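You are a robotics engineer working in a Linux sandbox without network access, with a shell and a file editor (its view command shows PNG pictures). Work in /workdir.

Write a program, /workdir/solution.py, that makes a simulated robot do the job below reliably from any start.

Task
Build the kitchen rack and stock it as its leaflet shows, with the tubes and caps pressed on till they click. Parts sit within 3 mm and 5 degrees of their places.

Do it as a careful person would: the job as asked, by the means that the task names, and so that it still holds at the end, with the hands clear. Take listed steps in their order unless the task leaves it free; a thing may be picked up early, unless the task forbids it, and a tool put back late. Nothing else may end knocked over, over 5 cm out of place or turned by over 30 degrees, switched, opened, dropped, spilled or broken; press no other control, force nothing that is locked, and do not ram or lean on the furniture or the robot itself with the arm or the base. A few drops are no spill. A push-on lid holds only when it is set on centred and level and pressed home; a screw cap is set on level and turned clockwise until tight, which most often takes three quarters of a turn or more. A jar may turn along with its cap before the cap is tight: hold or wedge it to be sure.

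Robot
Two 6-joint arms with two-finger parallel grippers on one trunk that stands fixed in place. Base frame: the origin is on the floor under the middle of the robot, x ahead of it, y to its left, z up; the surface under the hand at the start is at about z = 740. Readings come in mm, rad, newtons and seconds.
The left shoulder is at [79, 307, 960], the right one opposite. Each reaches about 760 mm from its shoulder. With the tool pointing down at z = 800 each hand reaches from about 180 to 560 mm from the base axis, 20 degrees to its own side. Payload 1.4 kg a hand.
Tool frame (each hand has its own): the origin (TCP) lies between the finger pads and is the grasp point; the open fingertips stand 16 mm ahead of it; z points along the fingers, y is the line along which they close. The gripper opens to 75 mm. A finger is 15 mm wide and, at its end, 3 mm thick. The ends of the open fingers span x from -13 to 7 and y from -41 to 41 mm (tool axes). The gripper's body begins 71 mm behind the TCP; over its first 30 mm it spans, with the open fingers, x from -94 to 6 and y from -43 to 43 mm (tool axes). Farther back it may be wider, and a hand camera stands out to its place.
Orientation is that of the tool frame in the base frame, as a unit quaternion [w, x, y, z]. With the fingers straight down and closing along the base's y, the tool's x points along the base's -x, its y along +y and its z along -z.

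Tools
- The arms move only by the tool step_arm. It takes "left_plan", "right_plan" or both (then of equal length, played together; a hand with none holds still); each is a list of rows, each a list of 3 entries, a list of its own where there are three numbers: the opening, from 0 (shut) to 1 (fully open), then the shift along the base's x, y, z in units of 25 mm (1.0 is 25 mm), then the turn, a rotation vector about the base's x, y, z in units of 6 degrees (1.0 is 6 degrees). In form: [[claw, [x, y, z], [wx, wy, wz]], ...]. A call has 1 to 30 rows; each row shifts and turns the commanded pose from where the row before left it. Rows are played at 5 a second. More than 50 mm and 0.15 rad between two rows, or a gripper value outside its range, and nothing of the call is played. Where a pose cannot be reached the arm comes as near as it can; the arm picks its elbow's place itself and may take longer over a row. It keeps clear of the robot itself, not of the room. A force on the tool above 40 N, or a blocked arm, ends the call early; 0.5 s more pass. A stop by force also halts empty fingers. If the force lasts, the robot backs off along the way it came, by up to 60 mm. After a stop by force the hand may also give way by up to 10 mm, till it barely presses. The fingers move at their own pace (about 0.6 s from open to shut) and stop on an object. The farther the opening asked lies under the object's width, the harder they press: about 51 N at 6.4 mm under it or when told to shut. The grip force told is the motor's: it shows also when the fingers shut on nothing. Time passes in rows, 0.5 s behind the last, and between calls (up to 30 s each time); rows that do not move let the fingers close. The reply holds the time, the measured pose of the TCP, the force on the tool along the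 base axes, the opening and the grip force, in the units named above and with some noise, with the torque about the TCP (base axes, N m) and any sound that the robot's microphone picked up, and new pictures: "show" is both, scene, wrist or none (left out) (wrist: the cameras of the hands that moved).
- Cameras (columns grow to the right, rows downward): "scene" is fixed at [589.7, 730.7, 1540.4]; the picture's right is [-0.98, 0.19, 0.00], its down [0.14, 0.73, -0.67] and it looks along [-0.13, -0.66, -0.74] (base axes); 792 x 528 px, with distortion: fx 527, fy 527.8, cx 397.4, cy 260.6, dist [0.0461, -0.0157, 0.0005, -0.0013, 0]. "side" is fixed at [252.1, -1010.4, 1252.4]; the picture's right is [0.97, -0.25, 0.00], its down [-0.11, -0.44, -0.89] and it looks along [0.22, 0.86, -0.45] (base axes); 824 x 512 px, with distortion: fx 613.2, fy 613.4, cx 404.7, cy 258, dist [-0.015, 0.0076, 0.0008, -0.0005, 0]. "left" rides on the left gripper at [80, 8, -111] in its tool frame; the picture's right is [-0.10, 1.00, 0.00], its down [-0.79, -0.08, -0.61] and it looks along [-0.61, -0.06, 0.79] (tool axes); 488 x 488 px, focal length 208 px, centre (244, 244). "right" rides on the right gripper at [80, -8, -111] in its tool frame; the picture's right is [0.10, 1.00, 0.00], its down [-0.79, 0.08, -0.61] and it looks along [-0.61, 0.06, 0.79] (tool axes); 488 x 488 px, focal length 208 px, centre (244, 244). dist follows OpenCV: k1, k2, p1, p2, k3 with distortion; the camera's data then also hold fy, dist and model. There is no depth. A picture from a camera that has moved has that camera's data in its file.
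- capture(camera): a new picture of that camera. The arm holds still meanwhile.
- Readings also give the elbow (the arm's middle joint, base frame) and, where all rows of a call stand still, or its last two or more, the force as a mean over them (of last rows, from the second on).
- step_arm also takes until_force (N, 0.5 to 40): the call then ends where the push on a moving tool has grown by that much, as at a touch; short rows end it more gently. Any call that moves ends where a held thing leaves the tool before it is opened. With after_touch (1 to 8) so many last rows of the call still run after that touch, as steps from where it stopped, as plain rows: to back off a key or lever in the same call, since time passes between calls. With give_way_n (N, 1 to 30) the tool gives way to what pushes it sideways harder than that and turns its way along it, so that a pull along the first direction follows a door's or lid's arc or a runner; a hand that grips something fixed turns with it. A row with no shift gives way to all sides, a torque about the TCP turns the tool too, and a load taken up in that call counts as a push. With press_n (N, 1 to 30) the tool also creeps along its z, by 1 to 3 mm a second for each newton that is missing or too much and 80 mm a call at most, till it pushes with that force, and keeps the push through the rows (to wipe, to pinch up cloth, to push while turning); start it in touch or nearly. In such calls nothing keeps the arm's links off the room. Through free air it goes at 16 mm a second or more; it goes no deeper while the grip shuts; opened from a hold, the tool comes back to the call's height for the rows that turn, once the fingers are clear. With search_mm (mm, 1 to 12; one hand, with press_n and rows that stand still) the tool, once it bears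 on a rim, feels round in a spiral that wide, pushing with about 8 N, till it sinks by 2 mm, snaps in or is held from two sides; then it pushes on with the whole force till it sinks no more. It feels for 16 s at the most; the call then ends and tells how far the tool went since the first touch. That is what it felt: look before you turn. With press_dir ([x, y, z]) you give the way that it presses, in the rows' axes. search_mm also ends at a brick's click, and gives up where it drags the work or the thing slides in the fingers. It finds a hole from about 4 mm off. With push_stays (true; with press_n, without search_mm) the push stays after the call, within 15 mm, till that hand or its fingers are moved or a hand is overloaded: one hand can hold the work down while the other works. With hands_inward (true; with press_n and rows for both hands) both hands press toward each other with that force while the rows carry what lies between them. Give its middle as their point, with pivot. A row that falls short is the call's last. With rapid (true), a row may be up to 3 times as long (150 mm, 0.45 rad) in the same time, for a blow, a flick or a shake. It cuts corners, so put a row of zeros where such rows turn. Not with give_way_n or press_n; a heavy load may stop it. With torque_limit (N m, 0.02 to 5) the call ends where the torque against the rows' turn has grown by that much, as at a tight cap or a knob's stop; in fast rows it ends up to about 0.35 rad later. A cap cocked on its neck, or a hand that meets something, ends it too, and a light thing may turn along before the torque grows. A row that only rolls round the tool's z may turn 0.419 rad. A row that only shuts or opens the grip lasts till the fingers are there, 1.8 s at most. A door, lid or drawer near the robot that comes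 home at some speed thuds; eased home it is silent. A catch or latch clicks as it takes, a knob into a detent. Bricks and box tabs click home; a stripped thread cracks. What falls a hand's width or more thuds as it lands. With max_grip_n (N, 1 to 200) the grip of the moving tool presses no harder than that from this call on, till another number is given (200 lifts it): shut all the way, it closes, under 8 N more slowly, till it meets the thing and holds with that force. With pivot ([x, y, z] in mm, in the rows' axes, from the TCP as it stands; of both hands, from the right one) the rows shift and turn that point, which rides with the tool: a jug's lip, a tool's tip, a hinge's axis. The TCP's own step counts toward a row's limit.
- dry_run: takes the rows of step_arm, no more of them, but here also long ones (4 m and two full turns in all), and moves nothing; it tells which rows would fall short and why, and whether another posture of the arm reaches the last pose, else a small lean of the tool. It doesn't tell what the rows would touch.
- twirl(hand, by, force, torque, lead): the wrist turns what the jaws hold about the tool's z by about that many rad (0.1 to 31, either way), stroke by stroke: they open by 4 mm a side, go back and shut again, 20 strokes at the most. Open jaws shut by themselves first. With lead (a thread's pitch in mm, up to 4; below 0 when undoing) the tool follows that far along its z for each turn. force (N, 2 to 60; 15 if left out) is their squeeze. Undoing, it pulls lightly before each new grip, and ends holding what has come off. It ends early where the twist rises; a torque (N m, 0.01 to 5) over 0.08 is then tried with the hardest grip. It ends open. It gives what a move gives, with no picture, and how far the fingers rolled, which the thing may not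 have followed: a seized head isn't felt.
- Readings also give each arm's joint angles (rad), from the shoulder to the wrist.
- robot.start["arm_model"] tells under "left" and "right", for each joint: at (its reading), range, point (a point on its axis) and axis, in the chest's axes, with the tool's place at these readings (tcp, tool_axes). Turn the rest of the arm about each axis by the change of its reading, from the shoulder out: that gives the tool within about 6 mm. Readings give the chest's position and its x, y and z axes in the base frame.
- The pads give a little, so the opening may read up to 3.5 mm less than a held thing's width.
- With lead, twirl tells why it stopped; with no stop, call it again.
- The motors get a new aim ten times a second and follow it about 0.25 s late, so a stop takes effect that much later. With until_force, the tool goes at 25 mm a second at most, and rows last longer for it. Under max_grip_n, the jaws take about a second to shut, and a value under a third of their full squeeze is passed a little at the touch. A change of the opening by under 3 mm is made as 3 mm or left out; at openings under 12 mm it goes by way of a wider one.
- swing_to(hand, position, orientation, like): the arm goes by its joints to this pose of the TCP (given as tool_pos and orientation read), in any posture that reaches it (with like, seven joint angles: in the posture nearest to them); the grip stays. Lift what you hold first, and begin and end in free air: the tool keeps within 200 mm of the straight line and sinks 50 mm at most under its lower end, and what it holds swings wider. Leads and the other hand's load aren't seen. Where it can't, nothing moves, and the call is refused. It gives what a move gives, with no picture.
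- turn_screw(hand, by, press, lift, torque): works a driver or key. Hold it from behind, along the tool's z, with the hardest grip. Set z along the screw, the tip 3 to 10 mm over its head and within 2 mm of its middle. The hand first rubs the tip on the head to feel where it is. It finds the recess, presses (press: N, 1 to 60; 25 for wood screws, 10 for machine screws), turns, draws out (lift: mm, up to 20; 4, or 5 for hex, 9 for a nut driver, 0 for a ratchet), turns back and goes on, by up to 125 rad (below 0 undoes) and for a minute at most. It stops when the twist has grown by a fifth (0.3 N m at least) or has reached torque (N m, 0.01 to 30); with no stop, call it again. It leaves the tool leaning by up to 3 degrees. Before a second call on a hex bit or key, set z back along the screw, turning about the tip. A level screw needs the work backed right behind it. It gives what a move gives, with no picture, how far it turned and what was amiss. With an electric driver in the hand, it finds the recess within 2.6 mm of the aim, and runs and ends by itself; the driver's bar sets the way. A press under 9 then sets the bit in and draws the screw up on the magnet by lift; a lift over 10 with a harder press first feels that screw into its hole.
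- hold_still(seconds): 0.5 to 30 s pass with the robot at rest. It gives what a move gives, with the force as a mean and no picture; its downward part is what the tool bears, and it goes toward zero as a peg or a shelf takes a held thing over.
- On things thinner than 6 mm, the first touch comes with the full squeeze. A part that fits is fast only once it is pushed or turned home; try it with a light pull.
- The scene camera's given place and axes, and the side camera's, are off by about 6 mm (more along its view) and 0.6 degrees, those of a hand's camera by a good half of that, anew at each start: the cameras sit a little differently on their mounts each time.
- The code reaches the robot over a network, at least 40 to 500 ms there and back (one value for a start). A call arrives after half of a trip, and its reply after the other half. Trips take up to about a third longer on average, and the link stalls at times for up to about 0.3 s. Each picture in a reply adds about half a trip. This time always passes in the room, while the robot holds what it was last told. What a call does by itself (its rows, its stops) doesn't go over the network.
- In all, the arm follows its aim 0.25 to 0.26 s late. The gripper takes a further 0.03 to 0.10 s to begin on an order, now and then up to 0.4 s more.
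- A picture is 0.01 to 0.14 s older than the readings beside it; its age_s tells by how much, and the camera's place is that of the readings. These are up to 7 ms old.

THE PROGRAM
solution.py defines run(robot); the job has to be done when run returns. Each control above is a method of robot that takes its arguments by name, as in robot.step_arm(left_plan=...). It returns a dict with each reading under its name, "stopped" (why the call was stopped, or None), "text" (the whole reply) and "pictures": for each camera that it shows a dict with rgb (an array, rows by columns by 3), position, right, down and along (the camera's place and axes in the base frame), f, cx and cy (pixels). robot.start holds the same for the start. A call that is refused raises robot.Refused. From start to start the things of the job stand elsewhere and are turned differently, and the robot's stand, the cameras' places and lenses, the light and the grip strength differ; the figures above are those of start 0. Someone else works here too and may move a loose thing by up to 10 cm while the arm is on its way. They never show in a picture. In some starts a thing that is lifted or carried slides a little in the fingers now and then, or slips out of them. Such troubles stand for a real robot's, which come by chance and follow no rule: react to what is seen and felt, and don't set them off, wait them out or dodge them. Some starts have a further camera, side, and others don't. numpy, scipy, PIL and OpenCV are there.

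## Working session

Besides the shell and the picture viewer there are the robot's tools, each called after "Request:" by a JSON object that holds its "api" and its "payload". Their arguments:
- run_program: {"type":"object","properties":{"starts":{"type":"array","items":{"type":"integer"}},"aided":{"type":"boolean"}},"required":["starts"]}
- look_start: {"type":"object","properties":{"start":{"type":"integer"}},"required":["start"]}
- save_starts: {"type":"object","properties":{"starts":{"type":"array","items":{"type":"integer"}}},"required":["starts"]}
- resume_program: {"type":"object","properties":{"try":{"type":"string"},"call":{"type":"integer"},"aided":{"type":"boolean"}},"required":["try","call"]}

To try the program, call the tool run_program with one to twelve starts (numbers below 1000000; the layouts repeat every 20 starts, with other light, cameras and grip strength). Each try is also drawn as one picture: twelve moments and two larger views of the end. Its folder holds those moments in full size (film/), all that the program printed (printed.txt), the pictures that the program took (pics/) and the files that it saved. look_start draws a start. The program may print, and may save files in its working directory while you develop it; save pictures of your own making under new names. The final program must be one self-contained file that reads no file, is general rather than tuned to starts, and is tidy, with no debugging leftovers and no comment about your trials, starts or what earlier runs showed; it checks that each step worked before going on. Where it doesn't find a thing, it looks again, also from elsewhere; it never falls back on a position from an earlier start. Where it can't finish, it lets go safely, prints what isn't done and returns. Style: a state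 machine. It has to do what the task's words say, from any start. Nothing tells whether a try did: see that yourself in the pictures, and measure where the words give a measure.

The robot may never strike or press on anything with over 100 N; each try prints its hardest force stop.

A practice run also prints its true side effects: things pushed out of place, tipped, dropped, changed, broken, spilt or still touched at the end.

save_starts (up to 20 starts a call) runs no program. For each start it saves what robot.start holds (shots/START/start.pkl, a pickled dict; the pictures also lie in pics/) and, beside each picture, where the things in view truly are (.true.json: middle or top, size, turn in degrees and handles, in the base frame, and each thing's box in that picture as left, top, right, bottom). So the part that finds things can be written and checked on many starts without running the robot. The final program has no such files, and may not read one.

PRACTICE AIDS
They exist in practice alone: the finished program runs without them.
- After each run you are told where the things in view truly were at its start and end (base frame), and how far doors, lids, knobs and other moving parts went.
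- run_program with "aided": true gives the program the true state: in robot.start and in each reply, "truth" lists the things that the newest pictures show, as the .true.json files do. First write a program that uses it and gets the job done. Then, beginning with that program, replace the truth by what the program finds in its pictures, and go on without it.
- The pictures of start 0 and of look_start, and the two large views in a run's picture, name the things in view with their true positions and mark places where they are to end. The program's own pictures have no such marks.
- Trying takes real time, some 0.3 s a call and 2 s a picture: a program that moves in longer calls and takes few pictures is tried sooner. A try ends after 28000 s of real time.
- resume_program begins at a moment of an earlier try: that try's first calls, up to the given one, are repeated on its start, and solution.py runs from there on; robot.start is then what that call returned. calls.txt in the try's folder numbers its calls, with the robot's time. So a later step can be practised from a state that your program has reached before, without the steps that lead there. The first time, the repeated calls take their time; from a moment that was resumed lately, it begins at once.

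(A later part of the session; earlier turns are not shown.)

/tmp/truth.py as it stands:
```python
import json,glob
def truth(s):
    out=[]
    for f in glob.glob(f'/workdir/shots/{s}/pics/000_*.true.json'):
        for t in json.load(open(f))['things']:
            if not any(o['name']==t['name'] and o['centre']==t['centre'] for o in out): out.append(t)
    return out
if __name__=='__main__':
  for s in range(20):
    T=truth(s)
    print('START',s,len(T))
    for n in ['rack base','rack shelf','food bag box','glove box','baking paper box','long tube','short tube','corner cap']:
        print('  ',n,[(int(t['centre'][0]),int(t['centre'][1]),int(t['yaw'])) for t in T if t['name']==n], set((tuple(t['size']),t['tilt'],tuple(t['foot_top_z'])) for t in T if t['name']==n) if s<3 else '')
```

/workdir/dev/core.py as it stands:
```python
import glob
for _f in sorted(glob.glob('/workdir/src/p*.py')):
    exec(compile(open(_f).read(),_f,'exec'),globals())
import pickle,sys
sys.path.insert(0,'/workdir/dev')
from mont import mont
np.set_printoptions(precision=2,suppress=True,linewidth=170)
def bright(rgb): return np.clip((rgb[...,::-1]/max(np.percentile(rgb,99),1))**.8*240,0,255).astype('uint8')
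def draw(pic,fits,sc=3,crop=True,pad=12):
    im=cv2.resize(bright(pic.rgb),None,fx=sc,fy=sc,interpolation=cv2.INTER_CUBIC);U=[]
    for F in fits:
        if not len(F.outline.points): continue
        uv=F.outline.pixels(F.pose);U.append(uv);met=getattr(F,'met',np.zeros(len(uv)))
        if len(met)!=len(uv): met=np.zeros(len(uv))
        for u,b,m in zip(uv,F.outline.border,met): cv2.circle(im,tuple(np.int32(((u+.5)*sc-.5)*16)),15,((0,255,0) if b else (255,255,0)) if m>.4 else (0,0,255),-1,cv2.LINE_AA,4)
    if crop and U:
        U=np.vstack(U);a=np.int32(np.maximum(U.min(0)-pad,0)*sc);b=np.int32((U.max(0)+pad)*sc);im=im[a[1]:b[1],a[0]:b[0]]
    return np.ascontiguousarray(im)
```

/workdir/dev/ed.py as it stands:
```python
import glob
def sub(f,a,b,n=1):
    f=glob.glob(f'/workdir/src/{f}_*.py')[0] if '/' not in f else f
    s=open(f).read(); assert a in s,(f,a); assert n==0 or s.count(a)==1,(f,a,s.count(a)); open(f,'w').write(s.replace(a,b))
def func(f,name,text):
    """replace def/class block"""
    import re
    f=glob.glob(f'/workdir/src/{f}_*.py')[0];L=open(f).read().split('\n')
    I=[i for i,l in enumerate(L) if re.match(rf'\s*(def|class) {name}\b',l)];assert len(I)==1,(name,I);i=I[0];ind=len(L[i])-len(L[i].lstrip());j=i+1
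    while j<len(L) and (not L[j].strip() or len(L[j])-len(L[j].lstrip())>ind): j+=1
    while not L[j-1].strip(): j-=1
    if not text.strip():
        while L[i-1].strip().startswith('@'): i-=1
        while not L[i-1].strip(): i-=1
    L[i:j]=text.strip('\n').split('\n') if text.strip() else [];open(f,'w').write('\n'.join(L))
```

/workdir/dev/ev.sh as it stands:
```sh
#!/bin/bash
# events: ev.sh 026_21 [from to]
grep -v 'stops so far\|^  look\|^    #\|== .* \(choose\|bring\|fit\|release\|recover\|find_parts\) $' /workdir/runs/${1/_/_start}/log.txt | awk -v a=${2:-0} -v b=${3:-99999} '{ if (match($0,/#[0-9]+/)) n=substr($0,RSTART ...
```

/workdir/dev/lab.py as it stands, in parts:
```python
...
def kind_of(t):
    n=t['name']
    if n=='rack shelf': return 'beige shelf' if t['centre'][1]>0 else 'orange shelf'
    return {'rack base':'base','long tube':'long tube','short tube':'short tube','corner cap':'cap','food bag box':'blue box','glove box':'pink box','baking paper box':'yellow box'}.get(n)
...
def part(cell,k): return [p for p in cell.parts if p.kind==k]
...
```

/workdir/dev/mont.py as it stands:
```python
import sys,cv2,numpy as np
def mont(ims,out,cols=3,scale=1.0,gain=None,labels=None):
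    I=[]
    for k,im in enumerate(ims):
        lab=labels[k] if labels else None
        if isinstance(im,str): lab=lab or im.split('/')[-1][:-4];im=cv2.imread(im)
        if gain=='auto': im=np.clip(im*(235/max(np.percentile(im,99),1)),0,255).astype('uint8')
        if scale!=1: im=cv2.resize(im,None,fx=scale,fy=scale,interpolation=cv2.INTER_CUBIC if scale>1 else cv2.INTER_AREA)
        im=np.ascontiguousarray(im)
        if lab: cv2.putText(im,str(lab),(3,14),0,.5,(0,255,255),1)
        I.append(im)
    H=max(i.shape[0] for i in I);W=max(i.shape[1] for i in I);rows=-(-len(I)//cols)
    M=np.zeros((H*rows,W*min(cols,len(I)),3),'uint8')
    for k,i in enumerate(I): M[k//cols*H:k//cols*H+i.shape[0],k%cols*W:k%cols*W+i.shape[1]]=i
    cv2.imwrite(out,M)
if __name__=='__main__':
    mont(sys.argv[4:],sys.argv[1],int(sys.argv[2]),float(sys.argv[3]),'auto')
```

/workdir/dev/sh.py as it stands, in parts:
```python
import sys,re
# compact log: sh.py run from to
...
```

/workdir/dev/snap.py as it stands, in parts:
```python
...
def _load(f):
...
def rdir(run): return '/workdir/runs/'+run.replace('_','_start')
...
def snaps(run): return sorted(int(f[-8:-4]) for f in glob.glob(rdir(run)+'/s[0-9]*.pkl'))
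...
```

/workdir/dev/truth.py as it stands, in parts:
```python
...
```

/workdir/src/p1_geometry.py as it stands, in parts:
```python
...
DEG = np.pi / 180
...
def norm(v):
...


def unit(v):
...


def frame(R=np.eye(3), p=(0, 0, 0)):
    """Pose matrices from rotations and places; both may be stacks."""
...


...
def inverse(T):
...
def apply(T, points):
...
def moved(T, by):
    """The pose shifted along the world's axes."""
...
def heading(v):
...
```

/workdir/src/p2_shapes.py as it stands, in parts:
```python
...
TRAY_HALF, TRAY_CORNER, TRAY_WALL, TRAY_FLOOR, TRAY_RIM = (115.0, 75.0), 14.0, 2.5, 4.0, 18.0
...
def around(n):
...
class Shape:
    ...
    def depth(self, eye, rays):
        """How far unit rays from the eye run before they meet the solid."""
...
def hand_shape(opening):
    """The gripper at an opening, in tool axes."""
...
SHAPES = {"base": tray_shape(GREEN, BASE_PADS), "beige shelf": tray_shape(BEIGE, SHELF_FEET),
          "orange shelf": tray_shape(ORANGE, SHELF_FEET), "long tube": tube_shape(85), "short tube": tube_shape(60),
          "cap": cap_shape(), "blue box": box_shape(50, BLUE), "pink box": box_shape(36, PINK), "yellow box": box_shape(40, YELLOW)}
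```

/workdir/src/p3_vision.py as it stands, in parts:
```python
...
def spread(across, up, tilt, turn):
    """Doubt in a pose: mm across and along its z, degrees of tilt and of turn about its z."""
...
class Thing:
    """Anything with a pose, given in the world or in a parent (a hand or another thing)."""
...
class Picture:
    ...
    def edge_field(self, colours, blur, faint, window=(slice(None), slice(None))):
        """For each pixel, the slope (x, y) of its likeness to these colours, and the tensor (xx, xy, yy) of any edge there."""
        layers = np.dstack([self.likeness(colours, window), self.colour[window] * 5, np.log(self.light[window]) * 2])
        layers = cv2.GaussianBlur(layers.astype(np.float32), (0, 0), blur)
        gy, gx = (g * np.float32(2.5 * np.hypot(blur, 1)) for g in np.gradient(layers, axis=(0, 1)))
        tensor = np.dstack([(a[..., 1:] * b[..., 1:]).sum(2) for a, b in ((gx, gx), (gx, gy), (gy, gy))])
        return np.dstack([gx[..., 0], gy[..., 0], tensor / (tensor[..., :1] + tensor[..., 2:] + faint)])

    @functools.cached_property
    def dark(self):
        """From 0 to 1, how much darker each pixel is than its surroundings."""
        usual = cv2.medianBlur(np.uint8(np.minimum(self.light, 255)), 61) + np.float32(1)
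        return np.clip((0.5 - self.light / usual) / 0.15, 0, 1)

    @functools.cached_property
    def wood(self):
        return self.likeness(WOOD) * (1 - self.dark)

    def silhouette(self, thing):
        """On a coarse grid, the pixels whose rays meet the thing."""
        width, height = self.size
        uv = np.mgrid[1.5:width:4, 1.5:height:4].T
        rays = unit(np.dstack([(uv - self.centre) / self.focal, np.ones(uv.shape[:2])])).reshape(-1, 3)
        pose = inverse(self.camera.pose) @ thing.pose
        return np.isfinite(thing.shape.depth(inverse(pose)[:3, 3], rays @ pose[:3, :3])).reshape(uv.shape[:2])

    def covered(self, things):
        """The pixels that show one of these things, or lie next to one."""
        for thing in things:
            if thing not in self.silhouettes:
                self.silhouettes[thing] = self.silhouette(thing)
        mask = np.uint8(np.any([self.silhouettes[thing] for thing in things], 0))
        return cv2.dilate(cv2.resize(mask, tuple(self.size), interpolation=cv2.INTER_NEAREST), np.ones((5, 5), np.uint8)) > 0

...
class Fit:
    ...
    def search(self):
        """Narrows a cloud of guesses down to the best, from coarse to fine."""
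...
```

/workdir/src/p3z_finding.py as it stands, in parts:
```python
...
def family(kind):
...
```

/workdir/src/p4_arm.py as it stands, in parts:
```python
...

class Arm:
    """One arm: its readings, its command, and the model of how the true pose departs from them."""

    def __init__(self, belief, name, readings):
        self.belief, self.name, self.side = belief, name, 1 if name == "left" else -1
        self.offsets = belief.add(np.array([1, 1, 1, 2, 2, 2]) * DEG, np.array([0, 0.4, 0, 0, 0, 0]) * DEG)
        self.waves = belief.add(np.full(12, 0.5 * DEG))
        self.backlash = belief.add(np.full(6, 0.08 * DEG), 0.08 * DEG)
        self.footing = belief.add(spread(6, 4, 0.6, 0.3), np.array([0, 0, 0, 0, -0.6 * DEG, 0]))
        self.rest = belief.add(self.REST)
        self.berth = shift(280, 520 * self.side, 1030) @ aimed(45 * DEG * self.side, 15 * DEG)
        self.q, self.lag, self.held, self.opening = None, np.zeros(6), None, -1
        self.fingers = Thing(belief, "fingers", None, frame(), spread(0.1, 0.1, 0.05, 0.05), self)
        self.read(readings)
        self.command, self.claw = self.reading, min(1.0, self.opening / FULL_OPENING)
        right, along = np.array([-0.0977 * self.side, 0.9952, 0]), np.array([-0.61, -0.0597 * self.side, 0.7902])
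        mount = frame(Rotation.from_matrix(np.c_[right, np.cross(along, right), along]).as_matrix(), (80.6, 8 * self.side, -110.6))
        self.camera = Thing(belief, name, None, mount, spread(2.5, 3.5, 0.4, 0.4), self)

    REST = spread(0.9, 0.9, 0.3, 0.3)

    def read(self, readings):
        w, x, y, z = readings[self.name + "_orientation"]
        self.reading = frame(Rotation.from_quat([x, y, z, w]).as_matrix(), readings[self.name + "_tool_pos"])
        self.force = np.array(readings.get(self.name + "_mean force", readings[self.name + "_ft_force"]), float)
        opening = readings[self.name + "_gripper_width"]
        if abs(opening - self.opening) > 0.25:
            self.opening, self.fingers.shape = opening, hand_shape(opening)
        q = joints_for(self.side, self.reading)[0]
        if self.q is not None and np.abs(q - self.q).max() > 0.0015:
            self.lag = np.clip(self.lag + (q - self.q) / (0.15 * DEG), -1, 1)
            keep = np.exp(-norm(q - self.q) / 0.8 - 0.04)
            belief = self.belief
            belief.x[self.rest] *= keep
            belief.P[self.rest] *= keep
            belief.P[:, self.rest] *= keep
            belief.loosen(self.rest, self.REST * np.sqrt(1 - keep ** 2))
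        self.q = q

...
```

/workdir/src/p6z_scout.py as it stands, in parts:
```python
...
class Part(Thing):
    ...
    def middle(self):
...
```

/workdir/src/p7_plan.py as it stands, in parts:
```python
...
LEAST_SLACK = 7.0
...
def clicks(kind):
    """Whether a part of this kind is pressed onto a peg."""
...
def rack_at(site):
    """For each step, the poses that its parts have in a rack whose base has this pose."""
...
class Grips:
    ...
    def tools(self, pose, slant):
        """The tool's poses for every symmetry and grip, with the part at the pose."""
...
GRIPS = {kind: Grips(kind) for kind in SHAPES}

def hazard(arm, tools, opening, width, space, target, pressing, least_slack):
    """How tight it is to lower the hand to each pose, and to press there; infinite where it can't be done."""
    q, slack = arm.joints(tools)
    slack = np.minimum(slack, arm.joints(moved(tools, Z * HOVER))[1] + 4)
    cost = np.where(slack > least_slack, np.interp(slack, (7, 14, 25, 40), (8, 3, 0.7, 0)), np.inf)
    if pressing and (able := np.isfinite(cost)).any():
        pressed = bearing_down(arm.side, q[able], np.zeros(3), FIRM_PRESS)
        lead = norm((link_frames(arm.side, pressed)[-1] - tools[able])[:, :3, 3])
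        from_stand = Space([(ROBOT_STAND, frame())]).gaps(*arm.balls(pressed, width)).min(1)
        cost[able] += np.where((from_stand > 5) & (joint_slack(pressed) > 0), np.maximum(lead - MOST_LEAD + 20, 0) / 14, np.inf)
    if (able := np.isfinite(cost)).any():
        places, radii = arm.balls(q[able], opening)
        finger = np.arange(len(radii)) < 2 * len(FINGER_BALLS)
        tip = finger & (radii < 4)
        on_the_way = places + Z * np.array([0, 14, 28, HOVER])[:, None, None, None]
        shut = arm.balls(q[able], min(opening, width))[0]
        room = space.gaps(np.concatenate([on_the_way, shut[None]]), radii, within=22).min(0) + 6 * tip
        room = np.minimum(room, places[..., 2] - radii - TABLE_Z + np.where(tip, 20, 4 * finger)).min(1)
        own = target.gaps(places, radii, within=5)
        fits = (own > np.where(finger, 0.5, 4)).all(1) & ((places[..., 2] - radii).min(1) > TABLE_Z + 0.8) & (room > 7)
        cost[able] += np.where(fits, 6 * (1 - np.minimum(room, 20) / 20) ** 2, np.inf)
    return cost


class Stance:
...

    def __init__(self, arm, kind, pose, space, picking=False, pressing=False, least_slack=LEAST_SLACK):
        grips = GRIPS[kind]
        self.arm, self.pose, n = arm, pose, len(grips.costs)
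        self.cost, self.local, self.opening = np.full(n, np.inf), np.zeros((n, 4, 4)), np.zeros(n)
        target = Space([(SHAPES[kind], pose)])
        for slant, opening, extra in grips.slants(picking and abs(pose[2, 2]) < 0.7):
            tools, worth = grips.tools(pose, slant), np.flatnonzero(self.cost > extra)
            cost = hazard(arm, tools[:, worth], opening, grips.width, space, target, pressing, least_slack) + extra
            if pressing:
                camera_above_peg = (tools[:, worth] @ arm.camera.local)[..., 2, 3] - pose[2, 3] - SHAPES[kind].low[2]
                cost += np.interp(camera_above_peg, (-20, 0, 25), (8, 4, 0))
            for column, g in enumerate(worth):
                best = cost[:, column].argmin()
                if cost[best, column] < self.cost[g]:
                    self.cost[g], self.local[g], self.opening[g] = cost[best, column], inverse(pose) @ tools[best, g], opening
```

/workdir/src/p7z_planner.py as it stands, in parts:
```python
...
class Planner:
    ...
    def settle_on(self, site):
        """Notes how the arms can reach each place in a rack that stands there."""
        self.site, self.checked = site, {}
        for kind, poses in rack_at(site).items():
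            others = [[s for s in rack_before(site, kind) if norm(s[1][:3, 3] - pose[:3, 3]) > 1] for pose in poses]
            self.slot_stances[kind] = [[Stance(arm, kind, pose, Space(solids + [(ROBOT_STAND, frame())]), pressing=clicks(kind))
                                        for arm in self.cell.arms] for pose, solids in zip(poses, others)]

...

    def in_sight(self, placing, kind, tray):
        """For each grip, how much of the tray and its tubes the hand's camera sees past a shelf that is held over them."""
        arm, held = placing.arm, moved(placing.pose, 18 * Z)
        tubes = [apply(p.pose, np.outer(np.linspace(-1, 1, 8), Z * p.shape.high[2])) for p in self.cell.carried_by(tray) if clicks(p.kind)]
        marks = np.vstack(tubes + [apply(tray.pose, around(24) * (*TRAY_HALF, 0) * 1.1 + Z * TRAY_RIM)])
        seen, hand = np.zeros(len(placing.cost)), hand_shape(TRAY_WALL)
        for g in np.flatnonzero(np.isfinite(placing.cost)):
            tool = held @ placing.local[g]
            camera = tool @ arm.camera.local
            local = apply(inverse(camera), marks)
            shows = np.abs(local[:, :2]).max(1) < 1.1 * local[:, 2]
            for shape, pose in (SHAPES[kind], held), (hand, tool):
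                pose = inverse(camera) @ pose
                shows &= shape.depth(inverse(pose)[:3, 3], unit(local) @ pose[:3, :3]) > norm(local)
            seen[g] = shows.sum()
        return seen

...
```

```bash
cd /workdir/dev; export OMP_NUM_THREADS=1; grep -n 'pressing=' ../src/*.py *.py | cut -c1-120; python3 - <<'E'
from ed import *
func('p7z','in_sight','')
sub('p4','''        right, along = np.array([-0.0977 * self.side, 0.9952, 0]), np.array([-0.61, -0.0597 * self.side, 0.7902])
        mount = frame(Rotation.from_matrix(np.c_[right, np.cross(along, right), along]).as_matrix(), (80.6, 8 * self.side, -110.6))
        self.camera = Thing(belief, name, None, mount, spread(2.5, 3.5, 0.4, 0.4), self)
''','''        self.camera = Thing(belief, name, None, camera_mount(self.side), spread(2.5, 3.5, 0.4, 0.4), self)
''')
sub('p4','''class Arm:
    """One arm: its readings, its command, and the model of how the true pose departs from them."""
''','''def camera_mount(side):
    """Where a hand's camera is meant to sit, in the tool's axes."""
    right, along = np.array([-0.0977 * side, 0.9952, 0]), np.array([-0.61, -0.0597 * side, 0.7902])
    return frame(Rotation.from_matrix(np.c_[right, np.cross(along, right), along]).as_matrix(), (80.6, 8 * side, -110.6))


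class Arm:
    """One arm: its readings, its command, and the model of how the true pose departs from them."""

    REST = spread(0.9, 0.9, 0.3, 0.3)
''')
sub('p4','''
    REST = spread(0.9, 0.9, 0.3, 0.3)

    def read''','''
    def read''')
sub('p7','''def hazard(''','''@functools.cache
def blindness(kind, side):
    """For each grip on a shelf, a cost for how little of the tubes and the tray below the hand's camera sees past it."""
    poses, (tube, tray) = rack_at(frame()), ("long tube", "base") if kind == "beige shelf" else ("short tube", "beige shelf")
    along = np.outer(np.linspace(-1, 1, 8), Z * SHAPES[tube].high[2])
    marks = np.vstack([apply(pose, along) for pose in poses[tube]] + [apply(poses[tray][0], around(24) * (*TRAY_HALF, 0) * 1.1 + Z * TRAY_RIM)])
    held, hand, seen = moved(poses[kind][0], 18 * Z), hand_shape(TRAY_WALL), []
    for tool in held @ GRIPS[kind].poses:
        to_camera = inverse(tool @ camera_mount(side))
        local = apply(to_camera, marks)
        shows = np.abs(local[:, :2]).max(1) < 1.1 * local[:, 2]
        for shape, pose in (SHAPES[kind], to_camera @ held), (hand, to_camera @ tool):
            shows &= shape.depth(inverse(pose)[:3, 3], unit(local) @ pose[:3, :3]) > norm(local)
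        seen.append(shows.sum())
    return np.interp(seen, (0, 4, 8, 16), (14, 3.5, 1.5, 0))


def hazard(''')
sub('p7','picking=False, pressing=False, least_slack=LEAST_SLACK):\n        grips = GRIPS[kind]','picking=False, on_rack=False, least_slack=LEAST_SLACK):\n        grips, pressing = GRIPS[kind], on_rack and clicks(kind)')
sub('p7','''inverse(pose) @ tools[best, g], opening
''','''inverse(pose) @ tools[best, g], opening
        if on_rack and family(kind) == "shelf":
            self.cost += blindness(kind, arm.side)
''')
sub('p7z','pressing=clicks(kind))','on_rack=True)',0)
E
python3 - <<'E'
from core import *
for k in ('beige shelf','orange shelf'):
  for s in (1,-1): print(k,s,'\n',blindness(k,s).reshape(7,10).round().astype(int))
E
```

```text
../src/p7_plan.py:138:    def __init__(self, arm, kind, pose, space, picking=False, pressing=False, least_slack=LEAST_SL
../src/p7z_planner.py:141:            self.slot_stances[kind] = [[Stance(arm, kind, pose, Space(solids + [(ROBOT_STAND, 
../src/p7z_planner.py:229:                placing = Stance(arm, kind, goal, self.cell.space(without=parts[:len(parts) ==
site0.py:11:            o.append('/'.join(f'{(Stance(L,kind,pose,sp,pressing=clicks(kind)).cost+G.costs).min():.0f}'.rep
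beige shelf 1 
 [[ 6  9  9  9 11 14 14 14  6  6]
 [ 4  3  2  2  1 14  9  4  2  0]
 [ 4  1  0  1  0 14  4  0  0  0]
 [ 4  1  0  1  0 14  3  0  1  0]
 [ 3  1  0  1  0 14  2  0  0  0]
 [ 2  0  0  0  0 11  1  0  0  0]
 [ 0  0  0  0  0  1  0  0  0  0]]
beige shelf -1 
 [[14 14 14  6  6  6  9  9  9 11]
 [14  9  4  2  0  4  3  2  2  1]
 [14  4  0  0  0  4  1  0  1  0]
 [14  3  0  1  0  4  1  0  1  0]
 [14  2  0  0  0  3  1  0  1  0]
 [11  1  0  0  0  2  0  0  0  0]
 [ 1  0  0  0  0  0  0  0  0  0]]
orange shelf 1 
 [[ 6  9 11 11 14 11 14 11  6  6]
 [ 6  3  2  2  2 14  9  4  2  1]
 [ 4  1  0  1  0 14  9  0  1  0]
 [ 4  1  0  1  0 14  2  0  0  0]
 [ 3  1  0  1  0 14  1  0  0  0]
 [ 2  1  0  0  0 11  1  0  0  0]
 [ 0  0  0  0  0  2  0  0  0  0]]
orange shelf -1 
 [[11 14 11  6  6  6  9 11 11 14]
 [14  9  4  2  1  6  3  2  2  2]
 [14  9  0  1  0  4  1  0  1  0]
 [14  2  0  0  0  4  1  0  1  0]
 [14  1  0  0  0  3  1  0  1  0]
 [11  1  0  0  0  2  1  0  0  0]
 [ 2  0  0  0  0  0  0  0  0  0]]
```

```bash
cd /workdir/dev; f(){ python3 sh.py $1 $2 $3 2 | sed -E 's/ t[0-9.]+ / /; s/ w[0-9.]+ g[0-9.]+//; s/ s[0-9.]+ \[[^]]*\]\[[^]]*\]//g' | cut -c1-170; }; f 030_52 684 716; echo; f 030_47 745 772
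```

```text
 #684 miss [-0.1 -1.6 7.5] [-0.6 0.1 -0.4] lead [1.6 5.1 -6.7] F[3.2 -3.5 2.2]
 #685 miss [0.4 -3.5 11.7] [-0.9 -0.1 -0.5] lead [-0.1 1.9 -4.5] F[-2.9 3.3 -2.7]
 #686 miss [-1.3 -1.2 32.3] [-0.3 0.3 -0.5] lead [0.5 2.8 -4.6] F[-2.5 2.5 -2.9]
 #687 miss [-3.7 3 24.6] [0.6 0.9 -0.3] lead [3.5 -0.1 -3.1] F[4 -3.3 1.8]
 #688 miss [-2.7 2.4 24.7] [0.6 0.7 -0.4] lead [2.7 0.8 -3.2] F[1.3 -1.1 -0]
 L688 cap q0.83 n17 T[2 6 -2]t2/1 | orange s q0.85 n49 T[-2 2 -3]y1t0/0
 #689 miss [-2.3 0.1 20.7] [0.3 0.4 -0] lead [4 0.1 -2.3] F[3.6 -3.8 1.9]
 #690 miss [0.5 -0.2 19.8] [0 0 0.3] lead [3.6 0.2 -3.1] F[2.2 -2.4 0.9]
 #691 miss [0.9 -0.5 19.9] [-0.1 -0.1 0.3] lead [3.3 0.6 -3.2] F[2.3 -2.7 1.1]
 L691 cap q0.89 n17 T[1 5 -1]t1/0 | orange s q0.83 n50 T[-2 2 -3]y1t0/0
 #692 miss [-0.1 0.1 17.7] [0.1 -0.2 0.4] lead [3.6 0.7 -3.3] F[4.1 -4.5 1.4]
 #693 miss [1.1 1.2 15.2] [0 -0.4 0.2] lead [2.7 -0.4 -4.6] F[0.6 -1.1 1.9]
 #694 miss [1.5 0.8 13.1] [0 -0.4 0.2] lead [1.7 -0.9 -5.1] F[-0.2 0 2]
 #695 miss [1.1 -0.9 10.7] [-0.4 -0.2 -0.1] lead [0.8 0 -6.8] F[-0.2 0.2 4.7]
 #696 miss [-0.4 -4.2 9.9] [-1.4 0.5 -0.5] lead [0.9 3.8 -11.4] F[-1 3.2 8.9]
 #697 miss [0 -5.9 14.2] [-1.7 0.5 -0.7] lead [-0.1 1.6 -4.5] F[-2.7 3.2 -2.4]
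 #698 miss [0.2 -2.6 33.1] [-0.8 0.3 -0.4] lead [-0.3 4.2 -5.2] F[-2.7 2.8 -2.1]
 #699 miss [-2.9 4.7 23.1] [1 0.8 0.1] lead [3.2 0.2 -2.7] F[3.3 -2.7 1.4]
 #700 miss [-2.1 5 23.1] [1.1 0.6 0.1] lead [2.5 0 -2.6] F[3.7 -3.5 1]
 L700 cap q0.83 n17 T[2 6 -1]t2/2 | orange s q0.83 n51 T[-2 1 -3]y1t0/0
 #701 miss [0.8 0.3 22.1] [0.2 -0.2 0.1] lead [1.8 0 -2.8] F[4.7 -4.4 1.9]
 #702 miss [0.7 0.6 19.7] [0.2 -0.2 0.1] lead [1.2 -0.5 -3.5] F[2.4 -2.7 1.4]
 #703 miss [0.7 0.6 19.6] [0.2 -0.2 0.1] lead [1.2 -0.5 -3.4] F[2.2 -1.8 1.5]
 L703 cap q0.86 n17 T[2 6 1]t1/0 | orange s q0.83 n50 T[-2 1 -3]y1t0/0
 #704 miss [0.5 0.5 16.7] [-0.1 -0.5 0.1] lead [0.8 -1 -2.5] F[4.3 -4.2 1.4]
 #705 miss [1 -0.1 16.5] [-0.2 -0.6 0.1] lead [0 -0.8 -4.7] F[0.3 0.5 1.4]
 #706 miss [0.1 -0.6 11.7] [0 0.1 -0.1] lead [-0.4 -0.5 -4.2] F[-3.3 2.9 -1.2]
 #707 miss [-0.7 -1.9 10.9] [-0.5 0.2 -0.2] lead [0.3 1.3 -6.4] F[3.1 -1.8 6.2]
 #708 miss [-1.6 -5 9.4] [-1.8 0.5 -0.5] lead [0.9 5.3 -10.8] F[2.6 -0.6 10.2]
 #709 miss [-0.4 -6.6 15] [-2 0.3 -0.5] lead [-0.7 1.7 -5.3] F[-2.8 3.1 -1.8]
 #710 miss [-1.9 -1.1 31.7] [-0.6 0.5 -0.2] lead [0.9 2.7 -5] F[-1.7 2.9 -3.7]
 #711 miss [-2.4 1.8 27.6] [0.2 0.6 -0.1] lead [3.2 0.7 -6.1] F[0.8 -0.7 2.6]
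 #712 miss [-2.5 2.6 26.7] [0.4 0.6 -0.1] lead [2.9 -0.3 -5.2] F[2.3 -1.2 1.8]
 L712 cap q0.83 n17 T[3 7 0]t2/1 | orange s q0.82 n52 T[-2 1 -3]y1t0/0
 #713 miss [0.2 1.7 21.6] [0.4 0.2 0.3] lead [3.1 -1.2 -4.6] F[2.7 -1.6 1.2]
 #714 miss [1.3 0.1 20.5] [0 -0.1 0.2] lead [2.2 -1.1 -6.1] F[0.7 -0.2 1.5]
 #715 miss [1.8 -0.4 20.5] [-0.1 -0.2 0.2] lead [2 -0.4 -6] F[-0.7 1.2 1.4]
 L715 cap q0.88 n17 T[2 5 1]t1/0 | orange s q0.84 n49 T[-2 1 -3]y1t0/0
 #716 miss [0 -0.2 16.4] [0.1 -0.2 -0.1] lead [2.1 -0.2 -4.7] F[2.4 -0.9 1.3]
fit: the cap does not go home
== #716 recover

 #745 miss [0.1 0.3 14.9] [0.2 -0.2 -0.2] lead [-0.8 -1.4 -2.6] F[1.8 0.6 1.9]
 #746 miss [0 0.1 14.5] [0.1 -0.1 -0.2] lead [-1.2 -1.4 -4.5] F[-0.6 -1.5 2.8]
 #747 miss [-2.5 2.1 14.4] [0.9 0.6 0.2] lead [0 -2.8 -9.3] F[0.4 -2.4 8.1]
 #748 miss [-2.5 7.3 13.5] [2.4 0.7 0.7] lead [2.3 -9.5 -17.5] F[1.3 -2.7 12.3]
 #749 miss [-2.9 9.3 16] [3.1 0.8 0.9] lead [0 -1.7 -2.6] F[-4.5 -4.9 -1.4]
 #750 miss [-1.3 1.3 32.9] [0.4 0.3 -0] lead [0.7 -2.7 -3.1] F[-3.8 -4.4 -1.6]
 #751 miss [-2.7 -2.5 25.9] [-0.7 0.7 -0.1] lead [2.9 -0.2 -3.1] F[-3.6 -3 -0.9]
 #752 miss [-2.2 -2.3 25.5] [-0.8 0.6 -0.1] lead [2.4 -0.5 -2.6] F[-5.3 -5.4 -2.3]
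 L752 cap q0.73 n22 T[5 -116 -26]t0/1 | orange s q0.79 n46 T[-2 -6 -1]y-1t0/0 +1
 #753 miss [-1.2 -2.4 18] [-0.8 0.6 -0.5] lead [3.4 1.8 0.3] F[5 5.3 1.1]
 #754 miss [1 0.4 20.1] [0.1 -0.2 0.1] lead [3.4 0.7 0.2] F[2.5 3.5 0.7]
 #755 miss [1.8 1.3 19.9] [0.3 -0.5 0.1] lead [2.9 -0.1 0.1] F[5.1 4.7 1.4]
 L755 cap q0.75 n22 | orange s q0.80 n45 T[-2 -6 -1]y-0t0/0 +1
 #756 miss [0.3 -0.4 16] [-0.1 0 0.3] lead [2.5 0.4 0.8] F[5.2 5.4 1.6]
 #757 miss [0.7 0.2 15.4] [0.4 -0.4 0.1] lead [2.6 0 -0.5] F[5.7 4.8 2.3]
 #758 miss [1.3 1.7 15.9] [0.6 -0.5 -0.1] lead [1.8 -1.8 -3.7] F[0.6 -0.7 1.5]
 #759 miss [-0.8 3 13.5] [1.3 0.1 0.2] lead [1.4 -3.8 -8.9] F[0.2 -1.9 7.2]
 #760 miss [-0.5 6 13.5] [2 0.2 0.4] lead [2 -9.5 -16.1] F[-0.4 -3.9 10.4]
 #761 miss [-1.3 6.9 15.8] [2.3 0.4 0.6] lead [1 -0.9 -2.5] F[-0.1 -1.7 1.1]
 #762 miss [-0.7 2.3 34] [0.8 0.2 0.1] lead [1 -2.8 -3.9] F[-5.3 -6.4 -2.6]
 #763 miss [-1.6 -2.2 25.5] [-0.6 0.4 -0.3] lead [3.3 -1 -4.1] F[0.7 0.1 1.3]
 #764 miss [-1 -2.5 25.5] [-0.8 0.2 -0.3] lead [3 -0.9 -3.7] F[0.1 -1.1 1.6]
 L764 cap q0.75 n22 T[4 -114 -26]t0/1 | orange s q0.77 n46 T[-3 -5 -1]y-0t0/0 +1
 #765 miss [0.1 -1.1 20.8] [-0.6 0.1 -0.3] lead [2 0.5 -2.2] F[0.5 0.8 2.6]
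 #766 miss [0.6 -0.5 18.4] [-0.4 0 -0.2] lead [1.3 0.9 -1.7] F[-0.7 -0.8 0.7]
 #767 miss [0.5 -0.4 18.3] [-0.5 0.1 -0.1] lead [1.3 0.8 -1.7] F[-0.8 -0.7 0.5]
 L767 cap q0.77 n22 T[2 -117 -18]t0/1 | orange s q0.83 n43 T[-2 -6 -1]y-0t0/0 +1
 #768 miss [1.1 -1 13.8] [-0.6 0 -0.2] lead [0.7 1.4 1] F[5.6 4.4 2.4]
 #769 miss [1.3 -0.3 14.5] [-0.1 -0.2 -0.2] lead [-0.1 1.6 3.4] F[5.6 4.7 1.4]
 #770 miss [0.9 1.3 17.8] [0.6 -0.2 0] lead [-0.5 0.1 2.4] F[0.6 0.5 -2.1]
 #771 miss [0.6 1.7 18.1] [0.6 -0.3 0.1] lead [-0.9 -1.4 0.7] F[0.3 -0.1 -1.7]
 #772 miss [-0.6 1 19.1] [0.4 0 0.2] lead [-0.4 -2.3 -2.1] F[-2.6 -3.2 -2.1]
fit: the cap does not go home
== #772 recover
```

```bash
cd /workdir/dev; export OMP_NUM_THREADS=1; cat > fe.py <<'E'
from snap import *
from snap import _load
from lab import kind_of
import re
rows=[]
for run in sys.argv[1:]:
  d=rdir(run);L=open(d+'/log.txt').read();N=snaps(run)
  for f in sorted(glob.glob(d+'/ck*_fit.pkl')):
    job,st,n=_load(f);c,m=job.cell,job.move
    if m.tray is None or not clicks(m.part.kind): continue
    k=max(x for x in N if x<=n);c0,cam,r,*_=_load(f'{d}/s{k:04d}.pkl');T=[t for t in r['truth'] if kind_of(t)]
    p0=next(a for a in c0.arms if a.name==m.arm.name);mid=apply(p0.pose@m.part.local,m.part.shape.middle[None])[0]
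    tp=min((t for t in T if family(kind_of(t))==family(m.part.kind)),key=lambda t:norm(t['centre']-mid),default=None)
    tt=min((t for t in T if family(kind_of(t))==family(m.tray.kind)),key=lambda t:norm(t['centre']-m.tray.middle),default=None)
    seg=L.split(f'== #{n} t')[-1].split('\n== ')[0];tries=1+seg.count('look #')//2;ok='does not go' not in seg
    e=np.full(2,np.nan)
    if tp and tt and norm(tp['centre']-mid)<25:
        dy=((tt['yaw']-heading(m.tray.pose[:3,0])/DEG+90)%180-90)*DEG;peg=m.tray.pose[:3,:3]@np.array(m.place)
        e=((tp['centre']-mid)-(tt['centre']-m.tray.middle+np.cross(Z*dy,peg)))[:2]
    s=unit((mid-cam.place)[:2]);e=np.array([e@s,s[0]*e[1]-s[1]*e[0]])
    look=[l for l in L.split('\n') if f'look #{k} ' in l][0];cnt=[int(x[1]) for p in look.split(' | ') if ' NO' not in p and (x:=re.search(r' n(\d+)',p))]
    rows.append((m.part.kind,tries,*e))
    if tries>1 or norm(e)>3: print(run,n,m.part.kind,m.arm.name,'g',m.grip,'tries',tries,ok,'e',e.round(1),cnt,f'elev {np.degrees(np.arcsin(unit(cam.place-mid)[2])):.0f}')
for k in('long tube','short tube','cap'):
    A=np.array([r[1:] for r in rows if r[0]==k]);print(k,len(A),'first',(A[:,0]==1).mean().round(2),'mean',np.nanmean(A[:,1:],0),'sd',np.nanstd(A[:,1:],0))
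E
python3 fe.py 030_40 030_41 030_42 030_44 030_46 030_47 030_48 030_52 030_54 029_26 029_31 029_32 029_33 2>&1 | tail -50
```

```text
030_40 449 short tube right g 2 tries 2 True e [-1.5  0.5] [36, 38] elev 0
030_41 159 long tube left g 8 tries 1 True e [-2.8  2. ] [40, 51, 49] elev -7
030_42 240 long tube left g 15 tries 3 True e [1.1 0.7] [57, 69, 74] elev 81
030_42 396 long tube left g 15 tries 2 True e [-0.8 -1.1] [57, 16, 70, 16] elev 81
030_42 568 short tube right g 2 tries 2 True e [-4.2  0.6] [35, 41, 23] elev -3
030_42 654 short tube right g 2 tries 1 True e [-3.1 -0.6] [32, 42, 23] elev -1
030_42 857 cap right g 5 tries 2 True e [nan nan] [22, 51, 19] elev 4
030_44 123 long tube right g 14 tries 4 False e [-6.1 -2.1] [59, 56] elev 79
030_44 495 short tube right g 14 tries 3 True e [nan nan] [52, 80, 14, 67, 21] elev 74
030_47 730 cap right g 7 tries 4 False e [nan nan] [22, 46, 15] elev 6
030_48 435 short tube right g 15 tries 3 True e [0.2 0.7] [53, 125, 71] elev 80
030_48 529 short tube right g 2 tries 4 False e [nan nan] [35, 39] elev -0
030_48 719 cap left g 4 tries 4 False e [-3.2 -0.7] [14, 105, 41] elev 26
030_48 794 cap left g 4 tries 2 True e [-1.7  0.3] [17, 89, 33, 10] elev 27
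030_52 433 short tube right g 15 tries 2 True e [0.8 0.5] [52, 127, 70] elev 82
030_52 680 cap left g 5 tries 4 False e [-3.7  0.4] [17, 49] elev 20
030_52 753 cap right g 5 tries 5 False e [-9.4 -0.4] [17, 55] elev 19
030_52 832 cap right g 4 tries 5 True e [-10.   -0.9] [23, 88, 27, 20] elev 5
030_54 180 long tube left g 14 tries 2 True e [ 1.  -1.3] [63, 117, 75] elev 75
030_54 477 short tube right g 14 tries 2 True e [ 1.2 -0.2] [54, 68, 16, 58, 30, 63] elev 74
029_26 415 short tube right g 14 tries 2 True e [nan nan] [54, 133, 55, 67] elev 73
029_26 504 short tube right g 2 tries 2 True e [-1.7 -0.1] [36, 39] elev 1
029_26 619 cap right g 4 tries 2 True e [nan nan] [16, 73, 21] elev 25
029_31 220 long tube left g 15 tries 4 False e [-5.7  0.4] [53, 104, 77] elev 86
029_31 839 cap left g 7 tries 3 True e [-1.6  0.1] [20, 44, 21] elev 11
029_32 175 long tube left g 0 tries 3 True e [ 2.1 -1.1] [27, 132, 12] elev -7
029_32 295 long tube left g 15 tries 2 True e [-0.9  0. ] [52, 21, 69, 18] elev 86
029_32 489 short tube right g 15 tries 2 True e [ 0.4 -0.5] [53, 36, 48] elev 80
029_32 640 cap right g 4 tries 2 True e [nan nan] [16, 71, 23] elev 27
029_32 690 cap left g 4 tries 1 True e [-4.2  0.1] [15, 60, 18, 25] elev 24
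029_33 713 cap left g 7 tries 2 True e [-3.  -0.4] [18, 50, 33] elev 8
long tube 54 first 0.87 mean [-0.67 -0.01] sd [1.53 1.07]
short tube 53 first 0.81 mean [-0.2  -0.14] sd [1.44 0.79]
cap 56 first 0.8 mean [-1.71 -0.09] sd [2.16 1.07]
```

```bash
cd /workdir/dev; f(){ python3 sh.py $1 $2 $3 2 | sed -E 's/ t[0-9.]+ / /; s/ w[0-9.]+ g[0-9.]+//' | grep -v '^ #.*miss' | cut -c1-210; }; f 030_52 732 753; f 030_52 812 832; f 030_44 108 123;  ls ../runs/030_start52/v07[3-5]* | tr '\n' ' '
```

```text
 #736 lead [-0.8 -0.3 -1.2] F[-2.8 0 1.2]
 L738 cap q0.81 n17 s1.1 [0.3 0.3 -0.9][0.1 0.3 0.1] T[0 8 0]t0/1
== #738 bring
 L740 cap q0.72 n17 s0.6 [0.5 0 -0.1][0.1 -0.3 0] T[1 1 -3]t1/1 | orange s NO q0.72 n47 s4.4 [-0.7 -2.7 -0.4][-0.7 -1 0] T[-2 1 -3]y1t0/0 +1
 L743 cap q0.62 n18 s0.6 [0 0.1 0.1][0 -0.3 0] T[1 2 -3]t1/0 | cap NO q0.66 n16 s0.8 [1.4 0.2 -0.2][0.1 -1.8 0.1] T[0 2 -3]t1/0 +1
 L746 cap q0.73 n18 s0.5 [0.2 0 -0][0 -0.1 0] T[1 0 -3]t1/1 | orange s NO q0.56 n55 s1.6 [0 -0.7 0.8][0.1 -0.2 -0.1] T[-3 7 -3]y0t0/0 +1
 L749 cap q0.56 n17 s0.8 [0 -0.1 -0][0 -0.2 -0] T[1 1 -2]t2/0 | cap NO q0.59 n16 s0.8 [1.5 0.1 -0.6][0.3 -3.1 -0] T[1 1 -2]t2/0 +2
 L752 cap q0.61 n17 s0.2 [0.1 0 -0][0 -0.1 -0] T[1 0 -2]t1/1 | cap NO q0.65 n16 s0.4 [0.9 0.1 -0.3][0.1 -1.2 0] T[1 0 -2]t1/0 +1
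== #753 fit
 #813 lead [1.5 0.4 -1.3] F[-1.1 0 2.8]
 L815 cap q0.84 n16 s1.5 [1.7 0.2 -1.2][0.1 0.3 0] T[-1 9 0]t0/0
== #815 bring
 L817 cap NO q0.47 n16 s0.9 [0.2 0.1 -0.3][0 -0.1 0] T[1 2 -2]t1/1 | cap NO q0.51 n17 s1.8 [2.7 0.6 -1.7][0.5 -0.9 0.2] T[1 2 -2]t1/1 +6
 L820 cap q0.55 n23 s1.8 [3.4 0.4 1.1][-0.1 -1.6 0.6] T[5 -10 0]t25/2 | cap NO q0.54 n22 s1.3 [2.8 0.5 1.6][0.8 -2.8 0] T[4 -8 1]t25/1 +3
 L823 cap q0.54 n23 s1.6 [-2.4 -0.2 0.3][0.3 -0.3 -0.4] T[5 -9 1]t22/0 | cap NO q0.57 n21 s1.3 [-3.8 -0.2 0.4][0.4 -1 -0.5] T[5 -10 1]t22/0 +3
 L826 cap q0.58 n23 s1.7 [1.6 0 -0.3][-0.5 0.2 0.3] T[4 -9 0]t22/0 | cap NO q0.60 n23 s1.6 [3.3 -0.1 -0.3][-0.9 0.8 0.4] T[4 -9 0]t22/0 +4
 L829 cap q0.56 n23 s1.3 [-0.9 0 -0.1][0 0.2 0.1] T[5 -9 -1]t22/0 | cap NO q0.50 n23 s0.9 [-3.9 -0.1 -0.1][-0.1 1 -0.1] T[5 -9 -1]t22/0 +3
== #832 fit
 L109 long tub q0.64 n81 s0.9 f0.70 [0 -0.1 0.1][0 -0.2 -0] T[6 -3 0]t90/90 | long tub q0.50 n75 s1.4 [0.7 0.1 1.1][0 0 -0.1] T[7 -8 0]t90/90 +1
 #111 lead [1.6 1.9 -1.9] F[-2.3 -3.3 2.6]
 L113 long tub q0.49 n59 s2.6 [-1.7 0 0][-0.4 1.7 -0] T[7 -8 -2]t90/91 | long tub NO q0.48 n58 s2.6 [-6.5 0 5.3][0.3 -10.5 0] T[7 -8 -1]t90/90
== #113 bring
 L116 long tub NO q0.42 n58 s1.8 [-0.1 0.1 0.2][-0.2 0.3 0] T[5 1 3]t3/179 | long tub q0.82 n59 s2.6 [7.3 0.4 -1.7][0.3 6.2 0.2] T[0 6 2]t3/175 +1
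 L119 long tub q0.82 n59 s1.3 [-0.3 0 0.1][0.2 -0.5 -0] T[-1 5 2]t8/179 | base q0.91 n43 s1.9 [1.4 -0.2 1.2][-0.1 0 -0.2] T[5 0 -2]y0t0/0
 L122 long tub q0.79 n59 s0.8 [0.1 0 0][0.1 0 -0] T[1 5 3]t7/179 | base q0.87 n56 s1.5 [-0.4 0.3 1][0 0.1 0.2] T[5 0 -2]y0t0/0
== #123 fit
../runs/030_start52/v0731.jpg ../runs/030_start52/v0738.jpg ../runs/030_start52/v0740.jpg ../runs/030_start52/v0743.jpg ../runs/030_start52/v0746.jpg ../runs/030_start52/v0749.jpg ../runs/030_start52/v0752.jpg 
```

```bash
cd /workdir/dev; cat vv.py | head -12; python3 - <<'E'
import cv2,numpy as np
R='/workdir/runs/030_start52/'
ims=[]
for n in (740,743,752,815,817,829):
    im=cv2.imread(R+f'v{n:04d}.jpg')[150:750,190:790];im=cv2.resize(im,(480,480),interpolation=cv2.INTER_AREA);cv2.putText(im,str(n),(5,20),0,.7,(255,0,255),2);ims.append(im)
cv2.imwrite('/tmp/v.png',np.vstack([np.hstack(ims[:3]),np.hstack(ims[3:])]))
E
python3 sh.py 030_52 740 752 9 | sed -E 's/ \| /\n     /g' | cut -c1-120; ./ev.sh 030_52 600 900
```

```text
import sys,cv2,glob,numpy as np
# usage: vv.py run_start n1 n2 ... [-s size] [-c x0,y0,x1,y1] [-w cols]
a=sys.argv[1:];o={}
for k in('-s','-c','-w'):
    if k in a: i=a.index(k);o[k]=a[i+1];del a[i:i+2]
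ims=[];d=None
for x in a:
    if '_' in x: d=f'/workdir/runs/{x.replace("_","_start")}';continue
    im=cv2.imread(f'{d}/v{int(x):04d}.jpg')
    if im is None: print('no',x);continue
    if '-c' in o: x0,y0,x1,y1=map(int,o['-c'].split(','));im=im[y0:y1,x0:x1]
    s=int(o.get('-s',488));im=cv2.resize(im,(s,s*im.shape[0]//im.shape[1]),interpolation=cv2.INTER_AREA);cv2.putText(im,x,(4,16),0,.55,(255,0,255),2);ims.append(im)
 L740 cap q0.72 n17 s0.6 [0.5 0 -0.1][0.1 -0.3 0] T[1 1 -3]t1/1
     orange s NO q0.72 n47 s4.4 [-0.7 -2.7 -0.4][-0.7 -1 0] T[-2 1 -3]y1t0/0
     orange s q0.75 n47 s1.5 [0.5 -4.7 1.2][-0.4 0 1.1] T[-2 5 -3]y-0t0/0
 L743 cap q0.62 n18 s0.6 [0 0.1 0.1][0 -0.3 0] T[1 2 -3]t1/0
     cap NO q0.66 n16 s0.8 [1.4 0.2 -0.2][0.1 -1.8 0.1] T[0 2 -3]t1/0
     orange s q0.75 n55 s2.1 [0.2 -2.5 1.2][-0.1 -0.1 -0.3] T[-3 7 -3]y0t0/0
 L746 cap q0.73 n18 s0.5 [0.2 0 -0][0 -0.1 0] T[1 0 -3]t1/1
     orange s NO q0.56 n55 s1.6 [0 -0.7 0.8][0.1 -0.2 -0.1] T[-3 7 -3]y0t0/0
     orange s q0.73 n55 s2.0 [0.3 -1.5 1.2][0.1 -0.1 0] T[-3 8 -3]y0t0/0
 L749 cap q0.56 n17 s0.8 [0 -0.1 -0][0 -0.2 -0] T[1 1 -2]t2/0
     cap NO q0.59 n16 s0.8 [1.5 0.1 -0.6][0.3 -3.1 -0] T[1 1 -2]t2/0
     orange s NO q0.50 n56 s1.7 [0.5 0 1.1][0 -0.1 0.2] T[-3 8 -3]y0t0/0
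     orange s q0.71 n58 s2.3 [-0.1 -0.8 1.6][0.1 -0.1 -0.1] T[-3 9 -3]y0t0/0
 L752 cap q0.61 n17 s0.2 [0.1 0 -0][0 -0.1 -0] T[1 0 -2]t1/1
     cap NO q0.65 n16 s0.4 [0.9 0.1 -0.3][0.1 -1.2 0] T[1 0 -2]t1/0
     orange s q0.66 n55 s3.0 [0.5 -1.3 0.8][-0.1 -0.5 -0.3] T[-3 10 -3]y0t0/0
#626 cap left cost -2 from [329 176 740] to [468 55 943] orange shelf grip 4 open 42/42 sl 85 75
#658 cap left cost -0 from [676 229 739] to [274 -60 945] orange shelf grip 5 open 42/42 sl 39 47
fit: the cap does not go home
#726 cap right cost 0 from [413 -289 739] to [274 58 945] orange shelf grip 5 open 42/42 sl 101 45
fit: the cap does not go home
#807 cap right cost 1 from [416 -289 739] to [274 -66 945] orange shelf grip 4 open 42/42 sl 132 84
#885 cap left cost 3 from [681 232 739] to [272 57 945] orange shelf grip 6 open 42/42 sl 50 109
```

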